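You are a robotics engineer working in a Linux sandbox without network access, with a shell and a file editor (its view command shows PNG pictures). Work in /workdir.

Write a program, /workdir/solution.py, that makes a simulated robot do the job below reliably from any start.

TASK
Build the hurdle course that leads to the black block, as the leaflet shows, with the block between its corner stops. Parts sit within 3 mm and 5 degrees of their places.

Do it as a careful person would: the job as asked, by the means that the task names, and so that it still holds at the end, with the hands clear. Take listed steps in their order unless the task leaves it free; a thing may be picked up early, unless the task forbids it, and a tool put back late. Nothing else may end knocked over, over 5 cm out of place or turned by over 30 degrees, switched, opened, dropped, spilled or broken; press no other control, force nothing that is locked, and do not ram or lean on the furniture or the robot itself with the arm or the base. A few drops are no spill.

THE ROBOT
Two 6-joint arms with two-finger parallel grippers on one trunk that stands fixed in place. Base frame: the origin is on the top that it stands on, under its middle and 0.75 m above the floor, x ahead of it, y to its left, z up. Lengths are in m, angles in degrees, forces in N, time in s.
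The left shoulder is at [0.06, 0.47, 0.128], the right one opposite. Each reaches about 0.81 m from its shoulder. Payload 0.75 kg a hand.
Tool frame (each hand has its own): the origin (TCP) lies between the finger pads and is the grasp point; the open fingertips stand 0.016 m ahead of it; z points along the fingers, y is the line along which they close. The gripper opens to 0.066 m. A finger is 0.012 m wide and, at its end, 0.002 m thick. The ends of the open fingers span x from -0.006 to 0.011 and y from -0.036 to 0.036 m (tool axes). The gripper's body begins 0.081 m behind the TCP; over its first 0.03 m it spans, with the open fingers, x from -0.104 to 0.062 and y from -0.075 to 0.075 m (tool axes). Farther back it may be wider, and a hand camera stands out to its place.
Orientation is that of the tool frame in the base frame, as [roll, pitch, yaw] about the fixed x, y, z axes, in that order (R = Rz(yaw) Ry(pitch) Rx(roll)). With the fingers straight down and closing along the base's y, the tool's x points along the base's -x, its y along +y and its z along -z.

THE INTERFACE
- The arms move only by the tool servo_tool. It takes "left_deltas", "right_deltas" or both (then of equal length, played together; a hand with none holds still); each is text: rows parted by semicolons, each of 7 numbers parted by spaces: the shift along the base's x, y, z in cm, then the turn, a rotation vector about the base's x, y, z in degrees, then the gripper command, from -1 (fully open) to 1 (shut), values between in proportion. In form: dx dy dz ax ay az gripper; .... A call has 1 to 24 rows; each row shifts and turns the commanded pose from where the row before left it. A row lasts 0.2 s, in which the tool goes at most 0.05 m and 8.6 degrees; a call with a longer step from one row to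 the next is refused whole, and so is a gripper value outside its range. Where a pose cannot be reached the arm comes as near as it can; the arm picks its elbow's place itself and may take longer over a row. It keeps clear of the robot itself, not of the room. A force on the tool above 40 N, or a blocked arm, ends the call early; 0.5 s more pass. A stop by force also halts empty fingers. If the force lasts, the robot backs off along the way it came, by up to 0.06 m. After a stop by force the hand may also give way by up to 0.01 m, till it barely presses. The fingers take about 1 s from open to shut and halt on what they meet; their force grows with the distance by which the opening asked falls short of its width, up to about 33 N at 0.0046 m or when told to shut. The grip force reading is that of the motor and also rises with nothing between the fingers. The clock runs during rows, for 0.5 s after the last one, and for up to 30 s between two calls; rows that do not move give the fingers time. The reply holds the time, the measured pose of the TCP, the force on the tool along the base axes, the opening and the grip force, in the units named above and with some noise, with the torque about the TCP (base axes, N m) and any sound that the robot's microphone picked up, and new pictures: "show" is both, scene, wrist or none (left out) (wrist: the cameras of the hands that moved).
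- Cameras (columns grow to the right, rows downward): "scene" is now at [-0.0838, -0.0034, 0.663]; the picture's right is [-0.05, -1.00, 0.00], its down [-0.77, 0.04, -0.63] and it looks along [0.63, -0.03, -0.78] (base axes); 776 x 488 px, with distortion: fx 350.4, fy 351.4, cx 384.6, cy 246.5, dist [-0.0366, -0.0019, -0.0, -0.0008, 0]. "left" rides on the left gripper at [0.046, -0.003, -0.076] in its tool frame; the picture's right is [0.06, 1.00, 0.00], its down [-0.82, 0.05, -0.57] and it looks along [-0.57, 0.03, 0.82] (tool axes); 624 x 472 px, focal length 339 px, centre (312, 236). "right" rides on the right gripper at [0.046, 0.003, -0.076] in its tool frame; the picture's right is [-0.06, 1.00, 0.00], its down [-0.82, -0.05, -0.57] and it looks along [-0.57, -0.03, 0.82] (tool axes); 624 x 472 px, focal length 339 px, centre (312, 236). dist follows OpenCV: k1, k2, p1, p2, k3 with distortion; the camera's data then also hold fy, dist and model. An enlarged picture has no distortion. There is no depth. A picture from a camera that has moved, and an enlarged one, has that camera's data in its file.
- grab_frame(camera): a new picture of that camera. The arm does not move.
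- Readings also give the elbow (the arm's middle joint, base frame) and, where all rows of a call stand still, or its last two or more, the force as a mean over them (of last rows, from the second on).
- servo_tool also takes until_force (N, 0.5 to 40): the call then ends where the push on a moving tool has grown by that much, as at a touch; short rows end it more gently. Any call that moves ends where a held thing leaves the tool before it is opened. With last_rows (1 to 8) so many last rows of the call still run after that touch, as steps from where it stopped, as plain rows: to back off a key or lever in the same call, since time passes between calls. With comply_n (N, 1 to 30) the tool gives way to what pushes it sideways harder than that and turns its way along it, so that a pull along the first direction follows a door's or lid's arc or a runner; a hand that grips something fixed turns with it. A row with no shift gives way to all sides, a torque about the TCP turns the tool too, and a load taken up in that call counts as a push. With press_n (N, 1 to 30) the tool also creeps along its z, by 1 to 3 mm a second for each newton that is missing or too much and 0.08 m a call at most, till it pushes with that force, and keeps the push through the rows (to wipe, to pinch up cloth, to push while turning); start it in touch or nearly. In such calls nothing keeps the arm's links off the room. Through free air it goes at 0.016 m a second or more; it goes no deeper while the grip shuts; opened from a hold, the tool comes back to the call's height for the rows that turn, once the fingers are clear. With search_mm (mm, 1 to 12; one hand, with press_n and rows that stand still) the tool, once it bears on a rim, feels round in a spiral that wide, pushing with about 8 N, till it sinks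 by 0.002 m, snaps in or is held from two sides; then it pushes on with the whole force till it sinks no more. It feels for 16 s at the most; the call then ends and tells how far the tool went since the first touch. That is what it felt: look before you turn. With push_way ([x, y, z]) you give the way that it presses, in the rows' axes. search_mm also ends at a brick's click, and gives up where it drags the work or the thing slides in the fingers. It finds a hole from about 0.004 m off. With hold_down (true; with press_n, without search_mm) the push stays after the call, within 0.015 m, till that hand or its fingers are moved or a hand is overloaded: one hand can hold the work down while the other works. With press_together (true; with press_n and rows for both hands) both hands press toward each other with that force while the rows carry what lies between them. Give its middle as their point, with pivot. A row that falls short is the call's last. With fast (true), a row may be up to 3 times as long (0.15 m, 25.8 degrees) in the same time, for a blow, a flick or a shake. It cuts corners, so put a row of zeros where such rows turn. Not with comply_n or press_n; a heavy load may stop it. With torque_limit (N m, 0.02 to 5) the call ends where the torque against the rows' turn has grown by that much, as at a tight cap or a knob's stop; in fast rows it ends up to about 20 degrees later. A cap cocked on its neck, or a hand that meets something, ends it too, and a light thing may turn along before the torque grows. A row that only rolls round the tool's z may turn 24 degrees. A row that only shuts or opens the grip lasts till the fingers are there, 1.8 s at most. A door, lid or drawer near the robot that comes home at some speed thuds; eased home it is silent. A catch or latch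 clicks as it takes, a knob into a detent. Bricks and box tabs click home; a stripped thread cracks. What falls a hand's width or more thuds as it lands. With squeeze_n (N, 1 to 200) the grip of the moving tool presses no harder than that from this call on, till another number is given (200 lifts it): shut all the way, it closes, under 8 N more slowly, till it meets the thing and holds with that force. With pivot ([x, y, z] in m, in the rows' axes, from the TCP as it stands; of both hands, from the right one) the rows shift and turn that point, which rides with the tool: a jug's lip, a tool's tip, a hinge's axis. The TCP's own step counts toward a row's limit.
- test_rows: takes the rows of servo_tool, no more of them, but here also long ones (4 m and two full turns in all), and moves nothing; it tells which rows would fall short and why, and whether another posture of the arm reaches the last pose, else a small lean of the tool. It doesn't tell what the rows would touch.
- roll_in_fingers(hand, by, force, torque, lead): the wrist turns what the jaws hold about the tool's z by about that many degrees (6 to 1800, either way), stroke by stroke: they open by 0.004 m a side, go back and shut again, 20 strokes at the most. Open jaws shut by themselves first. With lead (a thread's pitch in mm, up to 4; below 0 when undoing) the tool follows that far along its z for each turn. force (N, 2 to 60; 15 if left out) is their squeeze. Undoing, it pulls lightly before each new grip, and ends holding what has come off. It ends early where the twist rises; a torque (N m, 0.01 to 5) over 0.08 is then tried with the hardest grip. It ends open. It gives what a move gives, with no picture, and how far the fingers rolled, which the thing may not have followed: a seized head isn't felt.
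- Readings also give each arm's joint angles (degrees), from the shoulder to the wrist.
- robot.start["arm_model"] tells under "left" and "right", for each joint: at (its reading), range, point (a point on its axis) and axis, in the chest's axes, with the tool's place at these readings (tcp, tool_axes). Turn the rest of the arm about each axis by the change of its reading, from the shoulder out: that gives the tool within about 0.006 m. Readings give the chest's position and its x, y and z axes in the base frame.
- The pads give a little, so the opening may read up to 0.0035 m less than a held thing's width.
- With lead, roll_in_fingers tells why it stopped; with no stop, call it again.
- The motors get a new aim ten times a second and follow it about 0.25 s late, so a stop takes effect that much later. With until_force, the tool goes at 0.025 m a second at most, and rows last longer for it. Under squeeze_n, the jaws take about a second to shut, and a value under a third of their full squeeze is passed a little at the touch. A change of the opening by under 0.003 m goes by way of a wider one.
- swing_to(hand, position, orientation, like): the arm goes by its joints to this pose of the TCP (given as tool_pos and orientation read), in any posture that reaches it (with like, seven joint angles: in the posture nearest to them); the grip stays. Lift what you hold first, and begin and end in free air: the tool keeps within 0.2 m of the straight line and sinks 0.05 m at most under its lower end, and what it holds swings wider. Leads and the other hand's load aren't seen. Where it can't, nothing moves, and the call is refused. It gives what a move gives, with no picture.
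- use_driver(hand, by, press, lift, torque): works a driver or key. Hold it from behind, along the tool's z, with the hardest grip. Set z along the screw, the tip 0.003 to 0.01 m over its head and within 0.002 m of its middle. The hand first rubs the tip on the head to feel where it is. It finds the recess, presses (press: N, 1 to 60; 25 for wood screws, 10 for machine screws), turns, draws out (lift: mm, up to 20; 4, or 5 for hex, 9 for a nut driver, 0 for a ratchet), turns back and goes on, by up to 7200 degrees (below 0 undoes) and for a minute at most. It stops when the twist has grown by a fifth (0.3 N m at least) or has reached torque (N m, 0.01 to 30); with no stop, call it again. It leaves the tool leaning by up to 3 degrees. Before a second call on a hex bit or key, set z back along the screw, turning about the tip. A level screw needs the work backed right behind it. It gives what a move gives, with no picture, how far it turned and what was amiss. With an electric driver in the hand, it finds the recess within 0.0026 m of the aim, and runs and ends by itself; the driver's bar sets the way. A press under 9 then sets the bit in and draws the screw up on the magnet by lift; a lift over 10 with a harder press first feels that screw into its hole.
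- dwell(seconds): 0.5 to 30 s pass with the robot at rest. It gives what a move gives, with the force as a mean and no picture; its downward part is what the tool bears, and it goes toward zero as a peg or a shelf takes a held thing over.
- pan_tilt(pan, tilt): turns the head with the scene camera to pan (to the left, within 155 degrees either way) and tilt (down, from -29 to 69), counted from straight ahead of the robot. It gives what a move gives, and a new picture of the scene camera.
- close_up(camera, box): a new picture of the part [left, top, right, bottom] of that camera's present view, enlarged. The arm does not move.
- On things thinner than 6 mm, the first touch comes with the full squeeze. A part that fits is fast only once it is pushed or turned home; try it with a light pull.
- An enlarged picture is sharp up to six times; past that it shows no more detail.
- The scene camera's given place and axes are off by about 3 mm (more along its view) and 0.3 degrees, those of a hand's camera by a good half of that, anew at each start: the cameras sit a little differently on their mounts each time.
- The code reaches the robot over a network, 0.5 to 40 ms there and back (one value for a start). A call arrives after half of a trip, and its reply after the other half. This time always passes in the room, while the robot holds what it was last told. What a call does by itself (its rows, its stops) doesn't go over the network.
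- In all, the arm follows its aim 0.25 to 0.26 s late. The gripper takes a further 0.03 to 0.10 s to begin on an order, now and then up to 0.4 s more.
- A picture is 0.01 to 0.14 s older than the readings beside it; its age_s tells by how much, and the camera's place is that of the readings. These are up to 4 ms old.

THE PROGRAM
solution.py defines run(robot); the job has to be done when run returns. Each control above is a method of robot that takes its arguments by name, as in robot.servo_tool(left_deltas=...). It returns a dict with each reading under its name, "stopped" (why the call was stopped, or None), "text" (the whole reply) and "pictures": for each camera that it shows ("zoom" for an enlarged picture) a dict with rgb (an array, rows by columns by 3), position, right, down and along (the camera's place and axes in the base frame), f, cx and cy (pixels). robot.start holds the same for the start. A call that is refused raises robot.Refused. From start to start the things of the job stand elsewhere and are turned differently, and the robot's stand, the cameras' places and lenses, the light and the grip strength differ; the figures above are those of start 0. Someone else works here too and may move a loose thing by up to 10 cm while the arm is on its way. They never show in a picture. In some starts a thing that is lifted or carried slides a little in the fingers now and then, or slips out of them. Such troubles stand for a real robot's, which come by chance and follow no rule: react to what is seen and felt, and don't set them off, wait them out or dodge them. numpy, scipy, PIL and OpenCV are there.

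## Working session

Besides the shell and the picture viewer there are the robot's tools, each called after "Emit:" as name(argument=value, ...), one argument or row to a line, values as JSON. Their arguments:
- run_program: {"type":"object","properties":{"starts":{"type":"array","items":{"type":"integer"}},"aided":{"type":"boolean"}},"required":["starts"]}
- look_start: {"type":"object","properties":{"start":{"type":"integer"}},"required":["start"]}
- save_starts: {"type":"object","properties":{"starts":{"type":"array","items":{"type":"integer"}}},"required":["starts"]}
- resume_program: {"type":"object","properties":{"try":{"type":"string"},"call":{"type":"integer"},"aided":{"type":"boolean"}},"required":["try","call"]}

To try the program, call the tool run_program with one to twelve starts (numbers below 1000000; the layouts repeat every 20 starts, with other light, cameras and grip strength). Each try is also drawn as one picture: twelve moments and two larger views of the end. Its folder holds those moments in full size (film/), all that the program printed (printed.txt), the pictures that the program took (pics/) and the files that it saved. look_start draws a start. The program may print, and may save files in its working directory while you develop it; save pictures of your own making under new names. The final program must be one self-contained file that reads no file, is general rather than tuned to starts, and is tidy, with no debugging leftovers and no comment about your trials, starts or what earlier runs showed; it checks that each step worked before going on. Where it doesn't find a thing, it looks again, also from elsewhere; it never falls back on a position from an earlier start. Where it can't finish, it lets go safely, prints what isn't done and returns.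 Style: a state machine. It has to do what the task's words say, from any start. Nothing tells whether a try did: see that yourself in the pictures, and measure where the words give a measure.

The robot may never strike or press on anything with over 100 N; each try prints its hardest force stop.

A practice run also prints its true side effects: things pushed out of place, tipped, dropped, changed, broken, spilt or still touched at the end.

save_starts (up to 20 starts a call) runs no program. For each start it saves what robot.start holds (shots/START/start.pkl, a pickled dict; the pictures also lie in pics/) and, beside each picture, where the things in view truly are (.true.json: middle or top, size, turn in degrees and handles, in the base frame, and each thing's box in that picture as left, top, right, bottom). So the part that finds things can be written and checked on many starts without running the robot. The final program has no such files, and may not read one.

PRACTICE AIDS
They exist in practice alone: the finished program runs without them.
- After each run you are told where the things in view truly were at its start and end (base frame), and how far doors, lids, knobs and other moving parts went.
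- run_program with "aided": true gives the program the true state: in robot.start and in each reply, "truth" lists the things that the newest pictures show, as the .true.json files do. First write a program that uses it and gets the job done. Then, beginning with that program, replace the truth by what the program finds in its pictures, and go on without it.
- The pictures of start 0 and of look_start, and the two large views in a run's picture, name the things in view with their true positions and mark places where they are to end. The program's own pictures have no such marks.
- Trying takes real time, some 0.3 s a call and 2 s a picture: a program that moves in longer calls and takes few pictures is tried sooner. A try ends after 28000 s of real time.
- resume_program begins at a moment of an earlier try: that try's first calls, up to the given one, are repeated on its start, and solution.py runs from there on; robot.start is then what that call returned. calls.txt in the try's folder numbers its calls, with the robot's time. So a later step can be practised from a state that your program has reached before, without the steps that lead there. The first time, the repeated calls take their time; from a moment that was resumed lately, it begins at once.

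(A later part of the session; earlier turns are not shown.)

```bash
cd /workdir; cat src/a_geometry.py src/b_kit.py
```

```text
"""Builds the hurdle course of the leaflet with two arms.

The course plate is the measuring gauge: the head camera and both arms are calibrated on its
holes and markings. Parts are found by fitting their outlines, carried over in one or more
collision-checked grasps, measured in the hand, seated by feel and then checked by eye.
All poses are 4x4 matrices in the base frame, lengths in m and angles in rad.
"""
import itertools
from collections import Counter
from dataclasses import dataclass, field
from enum import Enum, auto
from functools import cached_property

import cv2
import numpy as np
from scipy.spatial import ConvexHull
from scipy.spatial.transform import Rotation

MM = 1e-3
DEG = np.pi / 180
UP = np.array([0.0, 0.0, 1.0])


# ---------------------------------------------------------------- poses and solids

def pose(position=(0, 0, 0), rotation=None):
    result = np.eye(4)
    result[:3, 3] = position
    if rotation is not None:
        result[:3, :3] = rotation
    return result


def turn(axis, angle):
    """The pose that turns about the x, y or z axis (0, 1 or 2)."""
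    i, j = (axis + 1) % 3, (axis + 2) % 3
    result = np.eye(4)
    result[i, i] = result[j, j] = np.cos(angle)
    result[j, i] = np.sin(angle)
    result[i, j] = -result[j, i]
    return result


def inverse(frame):
    return pose(-frame[:3, :3].T @ frame[:3, 3], frame[:3, :3].T)


def apply(frame, points):
    return np.asarray(points) @ frame[:3, :3].T + frame[:3, 3]


def unit(vectors):
    return vectors / (np.linalg.norm(vectors, axis=-1, keepdims=True) + 1e-12)


def spin(vector):
    return Rotation.from_rotvec(vector).as_matrix()


def spin_between(start, end):
    """The rotation vector, in the outer frame's axes, from one pose to another."""
    return Rotation.from_matrix(end[:3, :3] @ start[:3, :3].T).as_rotvec()


def angle_between(a, b):
    return float(np.arccos(np.clip(unit(np.asarray(a)) @ unit(np.asarray(b)), -1, 1)))


def nudged(frame, step, centre=(0, 0, 0)):
    """The frame turned by step[:3] about its own point centre and shifted by step[3:]."""
    rotation = spin(step[:3]) @ frame[:3, :3]
    return pose(apply(frame, centre) + step[3:] - rotation @ centre, rotation)


def difference(start, end, centre=(0, 0, 0)):
    """The step for which nudged(start, step, centre) is end."""
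    return np.r_[spin_between(start, end), apply(end, centre) - apply(start, centre)]


def shifted(frame, shift):
    return pose(shift) @ frame


def upright_turn(direction):
    """The smallest turn that makes a direction point up."""
    direction = unit(np.asarray(direction, float))
    axis = np.cross(direction, UP)
    axis = unit(axis) if np.linalg.norm(axis) > 1e-6 else np.array([1.0, 0.0, 0.0])
    return pose(rotation=spin(axis * angle_between(direction, UP)))


class Solid:
    """A convex piece: the hull of some points, with its edges rounded outward by a radius."""

    def __init__(self, points, radius=0.0, coloured=True):
        self.points, self.radius, self.coloured = np.asarray(points, float), radius, coloured
        hull = ConvexHull(self.points)
        self.planes = np.unique(hull.equations.round(7), axis=0)
        self.centre = self.points.mean(0)
        self.size = np.linalg.norm(self.points - self.centre, axis=1).max() + radius
        edges = [(sorted(set(corners) & set(hull.simplices[other])), face, other)
                 for face, corners in enumerate(hull.simplices) for other in hull.neighbors[face]
                 if other > face and hull.equations[face, :3] @ hull.equations[other, :3] < 0.99999]
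        self.ends = self.points[[edge[0] for edge in edges]]
        self.sides = hull.equations[[edge[1:] for edge in edges]]

    def depth(self, points):
        """How far points lie inside the piece (below zero outside)."""
        return self.radius - (points @ self.planes[:, :3].T + self.planes[:, 3]).max(-1)

    def pierced(self, eye, points, margin=0.0):
        """Where the rays eye -> points enter the piece, in ray lengths (inf where they miss)."""
        room = 0.55 * self.radius + margin - (self.planes[:, :3] @ eye + self.planes[:, 3])
        slope = (points - eye) @ self.planes[:, :3].T
        cut = room / np.where(abs(slope) < 1e-12, 1e-12, slope)
        enter = np.where(slope <= -1e-12, cut, -np.inf).max(1)
        leave = np.where(slope > -1e-12, cut, np.inf).min(1)
        return np.where((enter < leave) & (leave > 0), enter, np.inf)

    def rim(self, eye, spacing):
        """Points on the outline as seen from eye, with their outward directions."""
        facing = self.sides[..., :3] @ eye + self.sides[..., 3] > 0
        chosen = facing[:, 0] != facing[:, 1]
        start, run = self.ends[chosen, 0], self.ends[chosen, 1] - self.ends[chosen, 0]
        outward = unit(np.cross(run, start - eye))
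        outward *= np.sign(((start - self.centre) * outward).sum(1))[:, None]
        seen = np.linalg.norm(np.cross(run, unit(start + run / 2 - eye)), axis=1)
        count = np.floor(seen / spacing + 0.6).astype(int)
        edge = np.repeat(np.arange(len(count)), count)
        share = (np.arange(len(edge)) - (np.cumsum(count) - count)[edge] + 0.7) / (count[edge] + 0.4)
        return start[edge] + run[edge] * share[:, None] + outward[edge] * self.radius, outward[edge]


def box_points(low, high):
    return np.array(list(itertools.product(*zip(low, high))), float)


def block_solid(low, high, radius=0.0):
    """A box given in mm."""
    return Solid(box_points(np.add(low, radius), np.subtract(high, radius)) * MM, radius * MM)


def round_points(profile, sides=28):
    """A turned shape about z from (height, radius) pairs in mm."""
    angles = np.arange(sides) * 2 * np.pi / sides
    return np.array([(r * np.cos(a), r * np.sin(a), z) for z, r in profile for a in angles]) * MM


def surface_points(points, spacing):
    """Points spread over the hull of some points, its corners included."""
    hull = ConvexHull(points)
    spread = []
    for a, b, c in points[hull.simplices]:
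        count = int(2 * max(np.linalg.norm(side) for side in (a - b, b - c, c - a)) / spacing) + 1
        shares = np.array([(i, j) for i in range(count + 1) for j in range(count + 1 - i)]) / count
        spread.append(a + shares @ np.array([b - a, c - a]))
    spread = np.vstack([points[hull.vertices]] + spread)
    return spread[np.unique(np.round(spread / spacing), axis=0, return_index=True)[1]]


class Shape:
    """A part's body, made of convex pieces. Marks are colour borders on its surface."""

    def __init__(self, colour, solids, marks=None):
        self.colour, self.solids, self.marks = colour, solids, marks
        signs = box_points((-1, -1, -1), (1, 1, 1)) / np.sqrt(3)
        self.corners = [(s.points[:, None] + signs * s.radius).reshape(-1, 3) if s.radius else s.points
                        for s in solids]
        self.hull = np.vstack(self.corners)
        self.hull = self.hull[ConvexHull(self.hull).vertices]
        self.centre = (self.hull.min(0) + self.hull.max(0)) / 2
        self.size = np.linalg.norm(self.hull - self.centre, axis=1).max()

    @cached_property
    def cloud(self):
        return np.vstack([surface_points(corners, max(4 * MM, self.size / 10)) for corners in self.corners])

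    def outline(self, eye, spacing):
        """Points where the part's colour ends as seen from eye, with the directions out of it."""
        found = []
        for solid in self.solids:
            if solid.coloured:
                points, outward = solid.rim(eye, spacing)
                free = np.ones(len(points), bool)
                for other in self.solids:
                    if other is not solid:
                        free &= np.isinf(other.pierced(eye, points + outward * 0.25 * MM))
                found.append((points[free], outward[free]))
        if self.marks is not None:
            points, outward, normals = self.marks
            facing = (unit(eye - points) * normals).sum(1) > 0.45
            found.append((points[facing], outward[facing]))
        return np.vstack([f[0] for f in found]), np.vstack([f[1] for f in found])

    def lowest(self, frame):
        return apply(frame, self.hull)[:, 2].min()
# ---------------------------------------------------------------- the hand, in the tool frame

OPEN = 66 * MM
FINGERTIP = 16 * MM
PAD_MIDDLE = 3 * MM
FINGER_SECTIONS = [(16, -1.5, 8.5, 2), (6, -6, 11, 6), (-45, -27, 31, 30), (-81, -30, 34, 32)]
FINGERS = {side: Solid(np.array([(x, side * y, z) for z, low, high, thickness in FINGER_SECTIONS
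                                 for x in (low, high) for y in (0, thickness)]) * MM) for side in (-1, 1)}
HAND_BODY = [block_solid((-38, -77, -115), (40, 77, -79)), block_solid((-106, -26, -142), (-30, 26, -82)),
             block_solid((38, -13, -102), (66, 13, -69)), block_solid((-42, -40, -235), (42, 40, -115))]
BODY_CLOUD = np.vstack([surface_points(solid.points, 13 * MM) for solid in HAND_BODY])
FINGER_CLOUDS = {side: np.vstack([fine[fine[:, 2] > -10 * MM], coarse[coarse[:, 2] <= -10 * MM]])
                 for side, finger in FINGERS.items()
                 for fine, coarse in [(surface_points(finger.points, 3 * MM), surface_points(finger.points, 9 * MM))]}


def hand_solids(tool, opening):
    fingers = [(finger, tool @ pose((0, side * opening / 2, 0))) for side, finger in FINGERS.items()]
    return fingers + [(solid, tool) for solid in HAND_BODY]


def finger_cloud(opening):
    return np.vstack([cloud + (0, side * opening / 2, 0) for side, cloud in FINGER_CLOUDS.items()])


# ---------------------------------------------------------------- the kit, measured in mm

PLATE_TOP = 18 * MM
PEG_LENGTH = 11 * MM
HOLDER_DEPTH = 10.7 * MM
HOLE_HALF = 6.06
START_HOLE = (0.0, 142.2)
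STOP_HOLES = [(-58.95, -140.4), (58.95, -140.4), (58.95, -75.2), (-58.95, -75.2)]
BLOCK_PLACE = (0.0, -107.8)
POST_X = 59.0
HURDLES = {'blue': (-23.8, 104.6), 'yellow': (36.2, 76.6), 'green': (96.2, 48.6)}
BAR_OVER_POST = 2.0
HOLES = [START_HOLE] + STOP_HOLES + [(side * POST_X, y) for y, _ in HURDLES.values() for side in (-1, 1)]

PEG = Solid(np.vstack([box_points((-5.73, -5.73, -10), (5.73, 5.73, 0.5)),
                       box_points((-4.73, -4.73, -11), (4.73, 4.73, -10.9))]) * MM)
PLATE = Shape('grey', [block_solid((-85, -170, 0), (85, 170, 18))])
BOARD = Shape('wood', [block_solid((-135, -135, 0), (135, 135, 8))])
RACKS = [block_solid((x - 4, -36, 8), (x + 4, 114, 17)) for x in (6, -84)]
BOARD_FITTINGS = [[block_solid((x - 12.5, y - 12.5, 8), (x + 12.5, y + 12.5, 20)) for x, y in holders] + racks
                  for holders, racks in ((itertools.product((15, 85), (-85, 0, 85)), []),
                                         ([(88, 93.5), (88, 30), (88, -33.5), (88, -97), (-8, -97)], RACKS))]
LEAFLET = Shape('paper', [Solid(np.array([(x + t, y, z) for x, z in ((0, 0), (150, 262))
                                          for y in (-212, 212) for t in (0, 4)]) * MM)])
CARTON = Shape('wood', [block_solid((0, -180, 0), (110, 180, 64)), block_solid((0, -58, 0), (106, 58, 200))])
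BOTTLE = Shape('crimson', [Solid(round_points([(0, 35), (135, 37), (200, 18), (238, 17)], 16))])


def post_shape(colour, height):
    cheeks = [Solid(np.array([(x, side * y, height - z) for x in (-8.7, 8.7)
                              for y, z in ((8.7, 7.3), (8.7, 0.3), (6.8, 0.3), (2.2, 4.6), (2.1, 7.3))]) * MM, 0.3 * MM)
              for side in (-1, 1)]
    return Shape(colour, [PEG, block_solid((-9, -9, 0), (9, 9, height - 4.3), 0.3)] + cheeks)


def bar_shape():
    """Red and white stripes along x; the red ones' borders are marks."""
    along_x = turn(1, 90 * DEG)
    stripes = [Solid(apply(along_x, round_points([(start, 6), (start + 30, 6)], 16)), coloured=number % 2 == 0)
               for number, start in enumerate(range(-75, 75, 30))]
    ring = apply(along_x, round_points([(0, 1000)], 24))
    borders = ((-45, 1), (-15, -1), (15, 1), (45, -1))
    return Shape('red', stripes, (np.vstack([ring * 6 * MM + (x * MM, 0, 0) for x, _ in borders]),
                                  np.vstack([np.tile((way, 0.0, 0.0), (24, 1)) for _, way in borders]),
                                  np.tile(ring, (4, 1))))


@dataclass
class Grasps:
    """Ways to hold a part: the tool in the part's frame, the width held and the way back to clear it."""
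    frames: np.ndarray
    widths: np.ndarray
    backs: np.ndarray
    costs: np.ndarray


def grasp_back(shape, tool):
    return FINGERTIP - apply(inverse(tool), shape.hull)[:, 2].min() + 22 * MM


def grasps_of(shape, grips, tilts, favourite):
    """Tool frames all round each grip: (heading of the closing line, centre, width, overreach, cost)."""
    found = []
    for heading, centre, width, overreach, cost in grips:
        for tilt in tilts:
            tool = (pose(np.array(centre) * MM) @ turn(2, heading * DEG) @ turn(1, (180 - tilt) * DEG)
                    @ pose((-PAD_MIDDLE, 0, overreach * MM - FINGERTIP)))
            solids = [entry for gap in (1, 8) for entry in hand_solids(tool, (width + gap) * MM)]
            if all(solid.depth(apply(inverse(frame), shape.cloud)).max() < (-8 * MM if solid in HAND_BODY else 0)
                   for solid, frame in solids):
                found.append((tool, width * MM, grasp_back(shape, tool),
                              cost + min(((tilt - favourite) / 30) ** 2, 2.0)))
    return Grasps(*(np.array(column) for column in zip(*found)))


def quarter_turns(count):
    return [turn(2, k * 2 * np.pi / count) for k in range(count)]


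@dataclass(eq=False)
class Kind:
    """A sort of part. Rests are the directions of its own frame that can point up when it lies loose;
    set_downs are (direction up when let go, direction up when settled, cost)."""
    name: str
    count: int
    shape: Shape
    symmetries: list
    rests: list
    set_downs: list
    grips: list
    tilts: range = range(-180, 180, 10)
    favourite_tilt: float = 10
    yaw_step: float = 15
    sinks: float = PEG_LENGTH

    @cached_property
    def grasps(self):
        return grasps_of(self.shape, self.grips, self.tilts, self.favourite_tilt)

    @cached_property
    def resting_turns(self):
        """The ways it can lie, without those that look the same."""
        turns = []
        for rest, yaw in itertools.product(self.rests, np.arange(0, 360, self.yaw_step)):
            frame = turn(2, yaw * DEG) @ upright_turn(rest)
            twins = frame @ np.array(self.symmetries)
            if not turns or abs(twins[:, None] - np.array(turns)).max((2, 3)).min() > 1e-6:
                turns.append(frame)
        return turns


def tilted(roll, tilt):
    """The direction that lies tilt degrees from z, toward the heading roll."""
    return (turn(2, roll * DEG) @ turn(1, tilt * DEG))[:3, 2]


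def post_kind(colour, height):
    levels = [(max(height - 45, height * 0.55), 0.0), (height - 14, 0.5), ((height - 11) / 2, 1.0)]
    return Kind(f'{colour} post', 2, post_shape(colour, height), quarter_turns(2),
                [UP, -UP, tilted(0, 90), tilted(90, 90)],
                [(UP, UP, 1.0)] + [(tilted(roll, 90), tilted(roll, 90), 0.0) for roll in (0, 90)],
                [(heading, (0, 0, level), 18, overreach, cost + extra) for heading in (0, 90)
                 for level, cost in levels for overreach, extra in ((12, 0.0), (6, 0.4))], yaw_step=10)


TIPPED = tilted(225, 40)
STOP = Kind('corner stop', 4,
            Shape('orange', [PEG, block_solid((-6, -6, 0), (22, 5.9, 16), 1.4),
                             block_solid((-6, -6, 0), (5.9, 22, 16), 1.4)]),
            quarter_turns(1), [UP, TIPPED, -UP, tilted(0, 90), tilted(90, 90), tilted(225, 90)],
            [(TIPPED, TIPPED, 0.5)] + [(tilted(roll, tilt), tilted(roll, 90), cost)
                                       for roll in (0, 90) for tilt, cost in ((90, 0.0), (110, 1.0))],
            [(heading + flip, centre, width, overreach, cost) for flip in (0, 180)
             for heading, centre, width, overreach, cost in (
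                 (0, (0, 8, 8), 28, 5, 0.0), (90, (8, 0, 8), 28, 5, 0.0),
                 (0, (0, 8, 8), 28, 2.5, 1.2), (90, (8, 0, 8), 28, 2.5, 1.2),
                 (0, (17, 0, 8), 11.9, 4, 1.5), (90, (0, 17, 8), 11.9, 4, 1.5),
                 (0, (0, 0, -6.5), 11.5, 3, 2.0), (90, (0, 0, -6.5), 11.5, 3, 2.0))])
BLOCK = Kind('block', 1,
             Shape('black', [Solid(np.array([(x, side * y, z) for x in (-52, 52) for side in (-1, 1)
                                             for y, z in ((25.5, 0), (25.5, 72), (21.5, 76))]) * MM)]),
             quarter_turns(2), [UP, tilted(0, 90), tilted(90, 90)], [(UP, UP, 0.0)],
             [(0, (x, 0, z), 51, 14, cost) for x, z, cost in ((0, 56, 0.0), (-15, 56, 1.5), (15, 56, 1.5), (0, 38, 2.0))],
             favourite_tilt=0, yaw_step=6, sinks=16 * MM)
POSTS = {colour: post_kind(colour, height) for colour, (_, height) in HURDLES.items()}
CONE = Kind('start cone', 1, Shape('purple', [PEG, Solid(round_points([(0, 13), (14.4, 13), (34.6, 3.6)]))]),
            quarter_turns(4), [UP] + [tilted(roll, tilt) for roll in (0, 22, 45, 68) for tilt in (90, 114)],
            [(UP, UP, 0.0)] + [(tilted(roll, 90), tilted(roll, 90), 1.0) for roll in range(0, 90, 15)],
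            [(heading, (0, 0, 7.2), 26, overreach, cost) for heading in range(0, 90, 15)
             for overreach, cost in ((4.2, 0.0), (8, 0.2))], favourite_tilt=25)
BAR = Kind('bar', 3, bar_shape(),
           [turn(0, roll * DEG) @ flip for roll in range(0, 360, 10) for flip in quarter_turns(2)], [UP], [(UP, UP, 0.0)],
           [(0, (x, 0, 0), 12, 4, (x / 25) ** 2) for x in (0, -15, 15, -30, 30, -45, 45, -60, 60)],
           tilts=range(-30, 41, 10), favourite_tilt=0, yaw_step=3, sinks=5 * MM)
KINDS = [STOP, BLOCK, *POSTS.values(), CONE, BAR]


@dataclass(eq=False)
class Goal:
    """A place of the course; goals of one step may be filled in any order."""
    step: int
    kind: Kind
    frame: np.ndarray
    name: str


def course_goals(plate):
    """The places in the leaflet's order; the bars go from the lowest to the highest."""
    def at(x, y, height=0.0, yaw=0):
        return plate @ pose((x * MM, y * MM, PLATE_TOP + height * MM)) @ turn(2, yaw * DEG)

    steps = [[(STOP, at(*hole, yaw=90 * k), f'corner stop {k + 1}') for k, hole in enumerate(STOP_HOLES)],
             [(BLOCK, at(*BLOCK_PLACE), 'block')]]
    steps += [[(POSTS[colour], at(side * POST_X, y), f'{word} {colour} post') for side, word in ((1, 'far'), (-1, 'near'))]
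              for colour, (y, _) in HURDLES.items()]
    steps += [[(CONE, at(*START_HOLE), 'start cone')]]
    steps += [[(BAR, at(0, y, height + BAR_OVER_POST), f'bar on the {colour} posts')]
              for colour, (y, height) in reversed(HURDLES.items())]
    return [Goal(number, *entry) for number, step in enumerate(steps) for entry in step]
```

```bash
cd /workdir; cat src/d_arm.py src/f_plan.py
```

```text
# ---------------------------------------------------------------- the arms

SHOULDERS = {'left': (0.06, 0.47, 0.128), 'right': (0.06, -0.47, 0.128)}
JOINT_SIGNS = {'left': np.array([-1, 1, 1, -1, 1, -1]), 'right': np.ones(6)}
UPPER_ARM, FOREARM, HAND = np.array([0.05955, 0, 0.3]), 0.3, 0.1997
REACH = 0.6
LINK = block_solid((-50, -50, -40), (65, 50, 345))
JOINT_LOW = np.array([-150, -98, 25, -115, 15, -170]) * DEG
JOINT_HIGH = np.array([150, 66, 168, 115, 121, 170]) * DEG
TYPICAL_LOAD = np.array([1, 7, 3.5, 0.3, 0.3, 0.05])
JOINT_SAG = np.array([0, -1.2, -0.35, -0.27, -0.24, -0.1]) * DEG
JOINT_FRICTION = np.array([0.12, 1.0, 0.37, 0.13, 0.2, 0.2]) * DEG
JOINT_STILL = np.array([0.02, 0.02, 0.025, 0.06, 0.06, 0.15]) * DEG
MODEL_DOUBT = np.r_[np.full(6, 2 * DEG), np.array([0.01, 1, 1, 0.4, 0.4, 0.1]) * DEG,
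                    np.full(3, 0.3 * DEG), np.full(3, 5 * MM), np.full(3, 0.2 * DEG), np.full(3, 1.5 * MM)]
MODEL_NOISE = np.r_[np.full(3, 0.08 * DEG), np.full(3, 0.3 * MM)]
FAST, SLOW, GENTLE = 32 * MM, 10 * MM, 3.5 * MM


def spins(axis, angles):
    i, j = (axis + 1) % 3, (axis + 2) % 3
    result = np.zeros(np.shape(angles) + (3, 3))
    result[..., axis, axis] = 1
    result[..., i, i] = result[..., j, j] = np.cos(angles)
    result[..., j, i] = np.sin(angles)
    result[..., i, j] = -np.sin(angles)
    return result


def links_of(joints):
    """The elbow, the wrist and the rotation after each joint, from the shoulder."""
    rotations = list(itertools.accumulate((spins(axis, joints[..., k]) for k, axis in enumerate((2, 1, 1, 2, 1, 2))),
                                          np.matmul))
    elbow = rotations[1] @ UPPER_ARM
    return elbow, elbow + rotations[2][..., 2] * FOREARM, rotations


def tool_of(joints):
    _, wrist, rotations = links_of(joints)
    frames = np.zeros(joints.shape[:-1] + (4, 4))
    frames[..., :3, :3], frames[..., :3, 3], frames[..., 3, 3] = rotations[5], wrist + rotations[5][..., 2] * HAND, 1
    return frames


def joints_of(frames):
    """Joint angles for tool poses counted from the shoulder; out of reach the arm is stretched."""
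    wrist = frames[..., :3, 3] - HAND * frames[..., :3, 2]
    upper, offset = np.linalg.norm(UPPER_ARM), np.arctan2(UPPER_ARM[0], UPPER_ARM[2])
    bend = np.arccos(np.clip(((wrist ** 2).sum(-1) - upper ** 2 - FOREARM ** 2) / (2 * upper * FOREARM), -1, 1))
    waist = np.arctan2(wrist[..., 1], wrist[..., 0])
    shoulder = (np.arctan2(np.hypot(wrist[..., 0], wrist[..., 1]), wrist[..., 2]) - offset
                - np.arctan2(FOREARM * np.sin(bend), upper + FOREARM * np.cos(bend)))
    rest = np.swapaxes(spins(2, waist) @ spins(1, shoulder + bend + offset), -1, -2) @ frames[..., :3, :3]
    return np.stack([waist, shoulder, bend + offset, np.arctan2(rest[..., 1, 2], rest[..., 0, 2]),
                     np.arccos(np.clip(rest[..., 2, 2], -1, 1)), np.arctan2(rest[..., 2, 1], -rest[..., 2, 0])], -1)


def within_limits(joints):
    return ((joints > JOINT_LOW) & (joints < JOINT_HIGH)).all(-1)


def load_of(joints):
    """The torque of the arm's weight on each joint, as a share of a typical one."""
    elbow, wrist, rotations = links_of(joints)
    forward, hand = rotations[2][..., 2], rotations[5]
    masses = [(0.8, elbow * 0.7), (0.35, elbow + forward * 0.1), (0.45, elbow + forward * 0.24),
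              (0.12, wrist + hand[..., 2] * 0.045), (0.6, wrist + hand @ (-0.015, 0, 0.085))]
    hinges = [(0 * elbow, rotations[0][..., 1]), (elbow, rotations[0][..., 1]), (wrist, forward),
              (wrist, rotations[3][..., 1]), (wrist, hand[..., 2])]
    torques = [sum((axis * np.cross(centre - point, -9.81 * mass * UP)).sum(-1) for mass, centre in masses[k:])
               for k, (point, axis) in enumerate(hinges)]
    return np.stack([0 * torques[0]] + torques, -1) / TYPICAL_LOAD


def read_pose(reply, side):
    return pose(reply[f'{side}_tool_pos'], Rotation.from_euler('xyz', reply[f'{side}_orientation'], True).as_matrix())


def subdivided(path, stride, swing=6.5 * DEG):
    """The joint path, without its first point, in steps that move the tool by a stride at the most."""
    path = np.asarray(path)
    dense = np.vstack([np.linspace(a, b, 12, endpoint=False) for a, b in zip(path, path[1:])] + [path[-1:]])
    tools = tool_of(dense)
    turned = np.arccos(np.clip(((tools[1:, :3, :3] * tools[:-1, :3, :3]).sum((1, 2)) - 1) / 2, -1, 1))
    effort = np.maximum(np.linalg.norm(np.diff(tools[:, :3, 3], axis=0), axis=1) / stride,
                        np.maximum(turned, abs(np.diff(dense, axis=0)).max(1)) / swing)
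    done = np.r_[0, np.cumsum(effort + 1e-9)]
    wanted = np.linspace(0, done[-1], int(done[-1]) + 2)[1:]
    return np.stack([np.interp(wanted, done, column) for column in dense.T], 1)


class Interrupted(Exception):
    """A move ended early or somewhere else than it should."""


class Arm:
    """One arm. Its joints are the true angles, which a calibration derives from the readings."""

    def __init__(self, robot, side):
        self.robot, self.side, self.shoulder = robot, side, pose(SHOULDERS[side])
        self.errors, self.sightings = np.zeros(len(MODEL_DOUBT)), []
        self.doubt = np.diag(MODEL_DOUBT ** 2)
        self.told_mount = inverse(read_pose(robot.start, side)) @ told_pose(robot.start['pictures'][side])
        self.white = white_of(robot.start['pictures'][side])
        self.grip, self.way, self.trims = -1.0, np.zeros(6), np.zeros((2, 6))
        self.command = None
        self.note(robot.start)

    def note(self, reply):
        self.reading = joints_of(inverse(self.shoulder) @ read_pose(reply, self.side))
        self.opening = reply[f'{self.side}_gripper_width']
        return reply

    def look(self, screens=(), point=None, half_width=None):
        """A view of the hand's camera, enlarged round a point if one is given; the hand is among its screens."""
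        if point is None:
            picture = self.robot.grab_frame(camera=self.side)['pictures'][self.side]
        else:
            picture = enlarged(self.robot, self.side, self.robot.start['pictures'][self.side],
                               self.tool @ self.mount, point, half_width)
        self.reading = joints_of(inverse(self.shoulder) @ told_pose(picture) @ inverse(self.told_mount))
        return View(picture, self.tool @ self.mount, self.white, hand_solids(self.tool, self.opening)[:2] + list(screens))

    # ---- the calibrated model

    def cameras_at(self, readings, errors):
        joints = readings + errors[:6] + errors[6:12] * load_of(readings)
        return nudged(self.shoulder, errors[12:18]) @ tool_of(joints) @ nudged(self.told_mount, errors[18:])

    @property
    def base(self):
        return nudged(self.shoulder, self.errors[12:18])

    @property
    def mount(self):
        return nudged(self.told_mount, self.errors[18:])

    @property
    def joints(self):
        return self.reading + self.errors[:6] + self.errors[6:12] * load_of(self.reading)

    @property
    def tool(self):
        return self.tools_at(self.joints)

    def tools_at(self, joints):
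        return self.base @ tool_of(joints)

    def forearm_points(self, joints):
        """Points along the underside of the forearm."""
        elbow, wrist, _ = links_of(joints)
        middle = apply(self.base, elbow[:, None] + (wrist - elbow)[:, None] * np.linspace(0, 1.1, 16)[:, None])
        return np.hstack([middle + offset for offset in np.array([(0, 0, -45), (25, 25, -35), (25, -25, -35),
                                                                  (-25, 25, -35), (-25, -25, -35)]) * MM])

    def link_solids(self, into):
        """The upper arm and the forearm as they stand, in the frame into which a pose leads."""
        elbow, _, rotations = links_of(self.joints)
        return [(LINK, into @ self.base @ frame) for frame in (pose(rotation=rotations[1]), pose(elbow, rotations[2]))]

    def solve(self, tools):
        return joints_of(inverse(self.base) @ tools)

    def camera_slopes(self, readings):
        """The cameras at some readings, and how they move with each error of the model."""
        cameras = self.cameras_at(readings, self.errors)
        moved = np.array([self.cameras_at(readings, self.errors + step) for step in np.eye(len(self.errors)) * 1e-6])
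        skew = moved[..., :3, :3] @ np.swapaxes(cameras[:, :3, :3], 1, 2)
        steps = np.concatenate([skew[..., (2, 0, 1), (1, 2, 0)], moved[..., :3, 3] - cameras[:, :3, 3]], -1)
        return cameras, steps.transpose(1, 2, 0) / 1e-6

    def camera_doubt(self):
        slope = self.camera_slopes(self.reading[None])[1][0]
        return np.sqrt(np.diag(slope @ self.doubt @ slope.T) + MODEL_NOISE ** 2)

    def learn(self, sighting):
        """Refits the model with one more measured camera pose."""
        spread = np.linalg.inv(sighting.weight + np.eye(6)) + np.diag(MODEL_NOISE ** 2)
        self.sightings.append((self.reading, sighting.frame, np.linalg.inv(spread)))
        readings, frames, weights = (np.array(column) for column in zip(*self.sightings))
        for _ in range(4):
            cameras, slopes = self.camera_slopes(readings)
            gaps = np.array([difference(camera, frame) for camera, frame in zip(cameras, frames)])
            trust = 1 / np.maximum(1, np.einsum('ni,nij,nj->n', gaps, weights, gaps) / 20) ** 0.5
            weighted = np.swapaxes(slopes, 1, 2) @ weights * trust[:, None, None]
            self.doubt = np.linalg.inv((weighted @ slopes).sum(0) + np.diag(MODEL_DOUBT ** -2))
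            self.errors = self.errors + self.doubt @ ((weighted @ gaps[..., None]).sum(0)[:, 0]
                                                      - self.errors / MODEL_DOUBT ** 2)

    # ---- moving

    def swing(self, tool):
        """Goes by the robot's own path to a pose as it reads, after which the command is known."""
        angles = np.insert(joints_of(inverse(self.shoulder) @ tool) * JOINT_SIGNS[self.side], 2, 0) / DEG
        reply = self.note(self.robot.swing_to(
            hand=self.side, position=tool[:3, 3].tolist(), like=angles.tolist(),
            orientation=Rotation.from_matrix(tool[:3, :3]).as_euler('xyz', degrees=True).tolist()))
        self.command, self.way = None if reply['stopped'] else tool, np.zeros(6)
        if reply['stopped']:
            raise Interrupted(reply['stopped'])

    def lag(self, readings, way):
        """By how much the command has to lead joints that move the given way."""
        return JOINT_SAG * load_of(readings) + JOINT_FRICTION * way + np.where(way > 0, self.trims[1], self.trims[0])

    def send(self, commands, **options):
        """Plays commanded tool poses, one to a row."""
        rows = []
        for command in commands:
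            step = difference(self.command, command)
            count = int(max(np.linalg.norm(step[:3]) / (8.3 * DEG), np.linalg.norm(step[3:]) / 0.048)) + 1
            rows += [' '.join(f'{value:.4f}' for value in (*step[3:] * 100 / count, *step[:3] / DEG / count, self.grip))] * count
            self.command = command
        for first in range(0, len(rows), 24):
            reply = self.note(self.robot.servo_tool(**{f'{self.side}_deltas': ';'.join(rows[first:first + 24])}, **options))
            if reply['stopped']:
                self.command = None
                raise Interrupted(reply['stopped'])
        return reply

    def follow(self, legs, stride, free=True):
        """Moves along legs of joint angles, pausing at the corners and leading each joint by its friction."""
        start, mark, aims = self.joints, self.reading, []
        for leg in legs:
            joints = subdivided([start, *np.atleast_2d(leg)], stride)
            readings = joints - self.errors[:6] - self.errors[6:12] * load_of(joints - self.errors[:6])
            before = readings[0] - joints[0] + start
            for reading in readings:
                moved = abs(reading - mark) > JOINT_STILL
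                way, mark = np.where(moved, np.sign(reading - mark), self.way), np.where(moved, reading, mark)
                if (way != self.way)[:3].any() and (stride < FAST or reading is readings[0] or not aims):
                    aims.append(before + self.lag(before, way))
                self.way, before = way, reading
                aims.append(reading + self.lag(reading, way))
            aims.append(aims[-1])
            start = joints[-1]
        self.send(self.shoulder @ tool_of(np.array(aims)))
        short = before - self.reading
        if free:
            if np.linalg.norm(self.tool[:3, 3] - self.tools_at(start)[:3, 3]) > 15 * MM or abs(short).max() > 4 * DEG:
                self.command = None
                raise Interrupted('the arm did not get there')
            self.trims[(self.way > 0).astype(int), range(6)] += 0.8 * np.clip(short, -0.4 * DEG, 0.4 * DEG)

    def line_to(self, tool):
        """Joint angles along the straight way from the present tool pose to another."""
        start = self.tool
        step = difference(start, tool)
        shares = np.linspace(0, 1, int(np.linalg.norm(step[3:]) / (8 * MM)) + 2)[1:]
        joints = self.solve(np.array([nudged(start, step * share) for share in shares]))
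        if abs(np.diff(np.vstack([self.joints, joints]), axis=0)).max() > 60 * DEG:
            raise Interrupted('no straight way')
        return joints

    def glide(self, tool, stride=SLOW, free=True):
        self.follow([self.line_to(tool)], stride, free)

    def settle(self, tool, tolerance, point=(0, 0, 0)):
        """Glides to a tool pose and corrects until a point of the tool is within the tolerance."""
        for _ in range(6):
            miss = difference(self.tool, tool, point)
            if np.linalg.norm(miss[3:]) < tolerance and np.linalg.norm(miss[:3]) < 0.6 * DEG:
                break
            self.glide(tool)

    def set_opening(self, opening):
        self.grip = float(np.clip(1 - 2 * opening / OPEN, -1, 1))
        self.send([self.command] * 2)

    def regain(self, shift):
        """After a move that ended early: backs off by a shift and takes up a known command again."""
        self.command = self.shoulder @ tool_of(self.reading)
        self.send([shifted(self.command, shift * share) for share in np.linspace(0.2, 1, 5)])
        self.swing(shifted(self.shoulder @ tool_of(self.reading), 20 * MM * UP))
# ---------------------------------------------------------------- planning

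LIFT = 28 * MM
FINGER_GAPS = ((8 * MM, 0.0), (3.5 * MM, 0.8))
ROOM_COSTS = np.array([np.inf, 2.5, 1.0, 0.1, 0.0])
REGRASP_COST = 4.0


def backed(tools, distances):
    """Tool poses drawn back along their fingers."""
    result = np.array(tools)
    result[..., :3, 3] -= result[..., :3, 2] * np.asarray(distances)[..., None]
    return result


def rate(arm, grasps, frames, relief, wanted=None):
    """What each grasp costs on a part at each pose (inf where the arm can't do it), and how wide to open."""
    tools = (frames[None] @ grasps.frames[:, None]).reshape(-1, 4, 4)
    grasp = np.repeat(np.arange(len(grasps.frames)), len(frames))
    costs, openings = np.full(len(tools), np.inf), np.zeros(len(tools))
    left = np.flatnonzero((tools[:, 2, 2] < -np.cos(70 * DEG)) & (abs(tools[:, 2, 1]) < np.sin(42 * DEG))
                          & (True if wanted is None else wanted[grasp]))
    stations = np.stack([backed(tools[left], grasps.backs[grasp[left]] * share) for share in (0, 0.3, 0.65, 1)]
                        + [shifted(tools[left], LIFT * UP)])
    joints = arm.solve(stations)
    able = within_limits(joints).all(0) & (abs(joints - joints[0]) < 50 * DEG).all((0, 2))
    left, stations, joints = left[able], stations[:4, able], joints[0, able]
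    room = np.minimum(relief.room(stations[0], BODY_CLOUD), relief.room_of(arm.forearm_points(joints)))
    left, stations, joints, room = left[room > 0], stations[:, room > 0], joints[room > 0], room[room > 0]
    room = np.minimum(room, relief.room(stations[3], BODY_CLOUD))
    posture = (0.6 * (np.arccos(-tools[left, 2, 2].clip(-1)) / (30 * DEG)) ** 2 + 0.6 * (tools[left, 2, 1] / 0.35) ** 2
               + np.maximum(0, 45 * DEG - joints[:, 2]) / (20 * DEG) + np.maximum(0, 35 * DEG - joints[:, 4]) / (20 * DEG)
               + 0.2 * (joints[:, 5] / np.pi) ** 2)
    for width in np.unique(grasps.widths[grasp[left]]):
        mine = grasps.widths[grasp[left]] == width
        least = np.minimum(room[mine], relief.room(stations[0, mine], finger_cloud(width)))
        for gap, gap_cost in FINGER_GAPS:
            opening = min(width + 2 * gap, OPEN)
            rooms = [least] + [relief.room(station[mine], finger_cloud(opening)) for station in stations]
            cost = posture[mine] + gap_cost + ROOM_COSTS[np.searchsorted(Relief.MARGINS, np.min(rooms, 0))]
            better = left[mine][cost < costs[left[mine]]]
            openings[better], costs[left[mine]] = opening, np.minimum(cost, costs[left[mine]])
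    return costs.reshape(-1, len(frames)), openings.reshape(-1, len(frames))


@dataclass(eq=False)
class Place:
    """Where a part may be let go, with the cost of doing so and of all that has to follow."""
    frame: np.ndarray
    cost: float
    goal: Goal = None
    settled: np.ndarray = None


@dataclass(eq=False)
class Move:
    """A part, the arm and the grasp to take it with, and the places to which it may go."""
    cost: float
    part: Part
    arm: Arm
    tool: np.ndarray
    grasp: int
    opening: float
    places: list


def free_spots(world, relief, part):
    """Flat, empty spots of the table, some between the arms and some near the part."""
    step = 5
    heights = cv2.dilate(relief.heights, np.ones((step, step), np.uint8))[::step, ::step].astype(np.float32) * Relief.LEVEL
    points = np.dstack([(np.indices(heights.shape).transpose(1, 2, 0) * step * MM + Relief.CORNER), heights])

    def disc(radius):
        return cv2.getStructuringElement(cv2.MORPH_ELLIPSE, (2 * int(radius / MM / step) + 1,) * 2)

    footprint = disc(part.kind.shape.size + 10 * MM)
    flat = (cv2.dilate(heights, footprint) - cv2.erode(heights, footprint) < MM) & (heights < PLATE_TOP + MM)
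    points, crowding = points[flat], (cv2.dilate(heights, disc(0.1)) - heights)[flat]
    table = np.vstack([apply(frame, solid.points) for solid, frame in world.floors] + list(SHOULDERS.values()))
    sides = ConvexHull(table[:, :2]).equations
    holes = apply(world.plate, np.array([(*hole, 0) for hole in HOLES]) * MM)[:, :2]
    usable = (points[:, :2] @ sides[:, :2].T + sides[:, 2]).max(1) < -0.03
    usable &= np.linalg.norm(points[:, None, :2] - holes, axis=2).min(1) > part.kind.shape.size + 8 * MM
    points, crowding = points[usable], crowding[usable]
    reaches = np.linalg.norm(points[:, None, :2] - np.array(list(SHOULDERS.values()))[:, :2], axis=2)
    spots = []
    for count, remoteness in ((6, reaches.max(1)), (4, abs(reaches.min(1) - 0.38) + 0.3 * np.linalg.norm(points - part.centre, axis=1))):
        for _ in range(count):
            badness = remoteness + crowding.clip(0.02, 0.15)
            for spot in spots:
                badness[np.linalg.norm(points - spot, axis=1) < 0.06] = np.inf
            if len(badness) and np.isfinite(badness.min()):
                spots.append(points[badness.argmin()])
    return spots


def waystations(world, relief, part, arms, ends):
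    """Spots and poses in which a part can be put down on its way, priced by the cheapest way on from there."""
    kind, places = part.kind, []
    symmetries = np.array(kind.symmetries)
    for spot, yaw, (released, settled, cost) in itertools.product(
            free_spots(world, relief, part), np.arange(0, 360, 30 if kind is STOP else 15 if kind is BAR else 45) * DEG, kind.set_downs):
        frames = [turn(2, yaw) @ upright_turn(up) for up in (released, settled)]
        frames = [shifted(frame, spot - (*apply(frame, kind.shape.centre)[:2], kind.shape.lowest(frame))) for frame in frames]
        if not any(abs(place.frame @ symmetries - frames[0]).max((1, 2)).min() < 1e-6 for place in places[-40:]):
            places.append(Place(frames[0], cost + REGRASP_COST, None, frames[1]))
    put, take = {}, {}
    for arm in arms:
        for table, frames in ((put, [place.frame for place in places]), (take, [place.settled for place in places])):
            for frame in frames:
                key = (arm.side, frame.tobytes())
                table[key] = put[key] if key in put else rate(arm, kind.grasps, frame @ symmetries, relief)[0].min(1)
    direct = {arm: place_costs(arm, kind, kind.grasps, ends, relief).min(0) for arm in arms}
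    onward = np.full(len(places), np.inf)
    for _ in range(3):
        after = {arm: np.min([direct[arm]] + [put[arm.side, place.frame.tobytes()] + place.cost + later
                                              for place, later in zip(places, onward)], 0) for arm in arms}
        onward = np.array([min((take[arm.side, place.settled.tobytes()] + after[arm]).min() for arm in arms)
                           for place in places])
    return [Place(place.frame, place.cost + later, None, place.settled)
            for place, later in zip(places, onward) if np.isfinite(later)]


def place_costs(arm, kind, grasps, places, relief, wanted=None):
    """The cost of going on by each place (rows) with each grasp (columns)."""
    rows = [rate(arm, grasps, place.frame @ np.array(kind.symmetries), relief, wanted)[0].min(1) + place.cost
            + grasps.costs * (1.0 if place.goal else 0.3) for place in places]
    return np.array(rows).reshape(len(places), len(grasps.costs))


def cheapest_move(part, arms, places, relief, aversion):
    """The best way to take a part so that it can go to one of the places, or None."""
    kind, moves = part.kind, []
    frames = part.frame @ np.array(kind.symmetries)
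    for arm in arms:
        costs, openings = rate(arm, kind.grasps, frames, relief)
        costs += aversion(arm, frames[None] @ kind.grasps.frames[:, None])
        wanted = np.isfinite(costs).any(1)
        if wanted.any():
            onward = place_costs(arm, kind, kind.grasps, places, relief, wanted)
            costs += onward.min(0)[:, None]
            grasp, twin = np.unravel_index(costs.argmin(), costs.shape)
            best = [places[k] for k in np.argsort(onward.min(1))[:40] if not places[k].goal]
            moves.append(Move(costs[grasp, twin], part, arm, frames[twin] @ kind.grasps.frames[grasp], grasp,
                              openings[grasp, twin], [place for place in places if place.goal] + best))
    return min((move for move in moves if np.isfinite(move.cost)), key=lambda move: move.cost, default=None)


def rising(arm, joints, height):
    """Joint angles that raise the tool straight to a height, drawing in where the arm is too short."""
    tool = tool_of(joints)
    rises = np.linspace(0, max(height - arm.tools_at(joints)[2, 3], 1e-4), 12)
    tools = np.repeat(tool[None], len(rises), 0)
    wrists = tool[:3, 3] - HAND * tool[:3, 2] + rises[:, None] * UP
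    reach = max(REACH - 10 * MM, np.linalg.norm(wrists[0]))
    wrists[:, :2] *= np.minimum(1, np.sqrt((reach ** 2 - wrists[:, 2] ** 2).clip(1e-4)) / np.hypot(*wrists[:, :2].T))[:, None]
    tools[:, :3, 3] = wrists + HAND * tool[:3, 2]
    path = np.unwrap(np.vstack([joints, joints_of(tools)]), axis=0)[1:]
    return np.clip(path, np.minimum(JOINT_LOW, joints), np.maximum(JOINT_HIGH, joints))


def find_path(arm, end, cloud, relief):
    """Legs of joint angles up, across and down to end, as low as keeps the cloud well clear; or None."""
    def rooms(joints):
        return np.minimum(relief.room(arm.tools_at(joints), cloud), relief.room_of(arm.forearm_points(joints)))

    start = arm.joints
    heights = arm.tools_at(np.array([start, end]))[:, 2, 3]
    for height in np.arange(heights.min(), 0.46, 0.015):
        up, down = rising(arm, start, height), rising(arm, end, height)
        across_rooms = rooms(np.vstack([up[-1], subdivided([up[-1], down[-1]], 12 * MM, 3 * DEG)]))
        if across_rooms.min() == Relief.MARGINS[-1]:
            if all(room.min() >= min(room[0], 6 * MM) for room in (rooms(up), rooms(down))):
                return [leg for leg, needed in ((up, height > heights[0] + MM), (down[-1], True),
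                                                (down[::-1], height > heights[1] + MM)) if needed]
    return None
```

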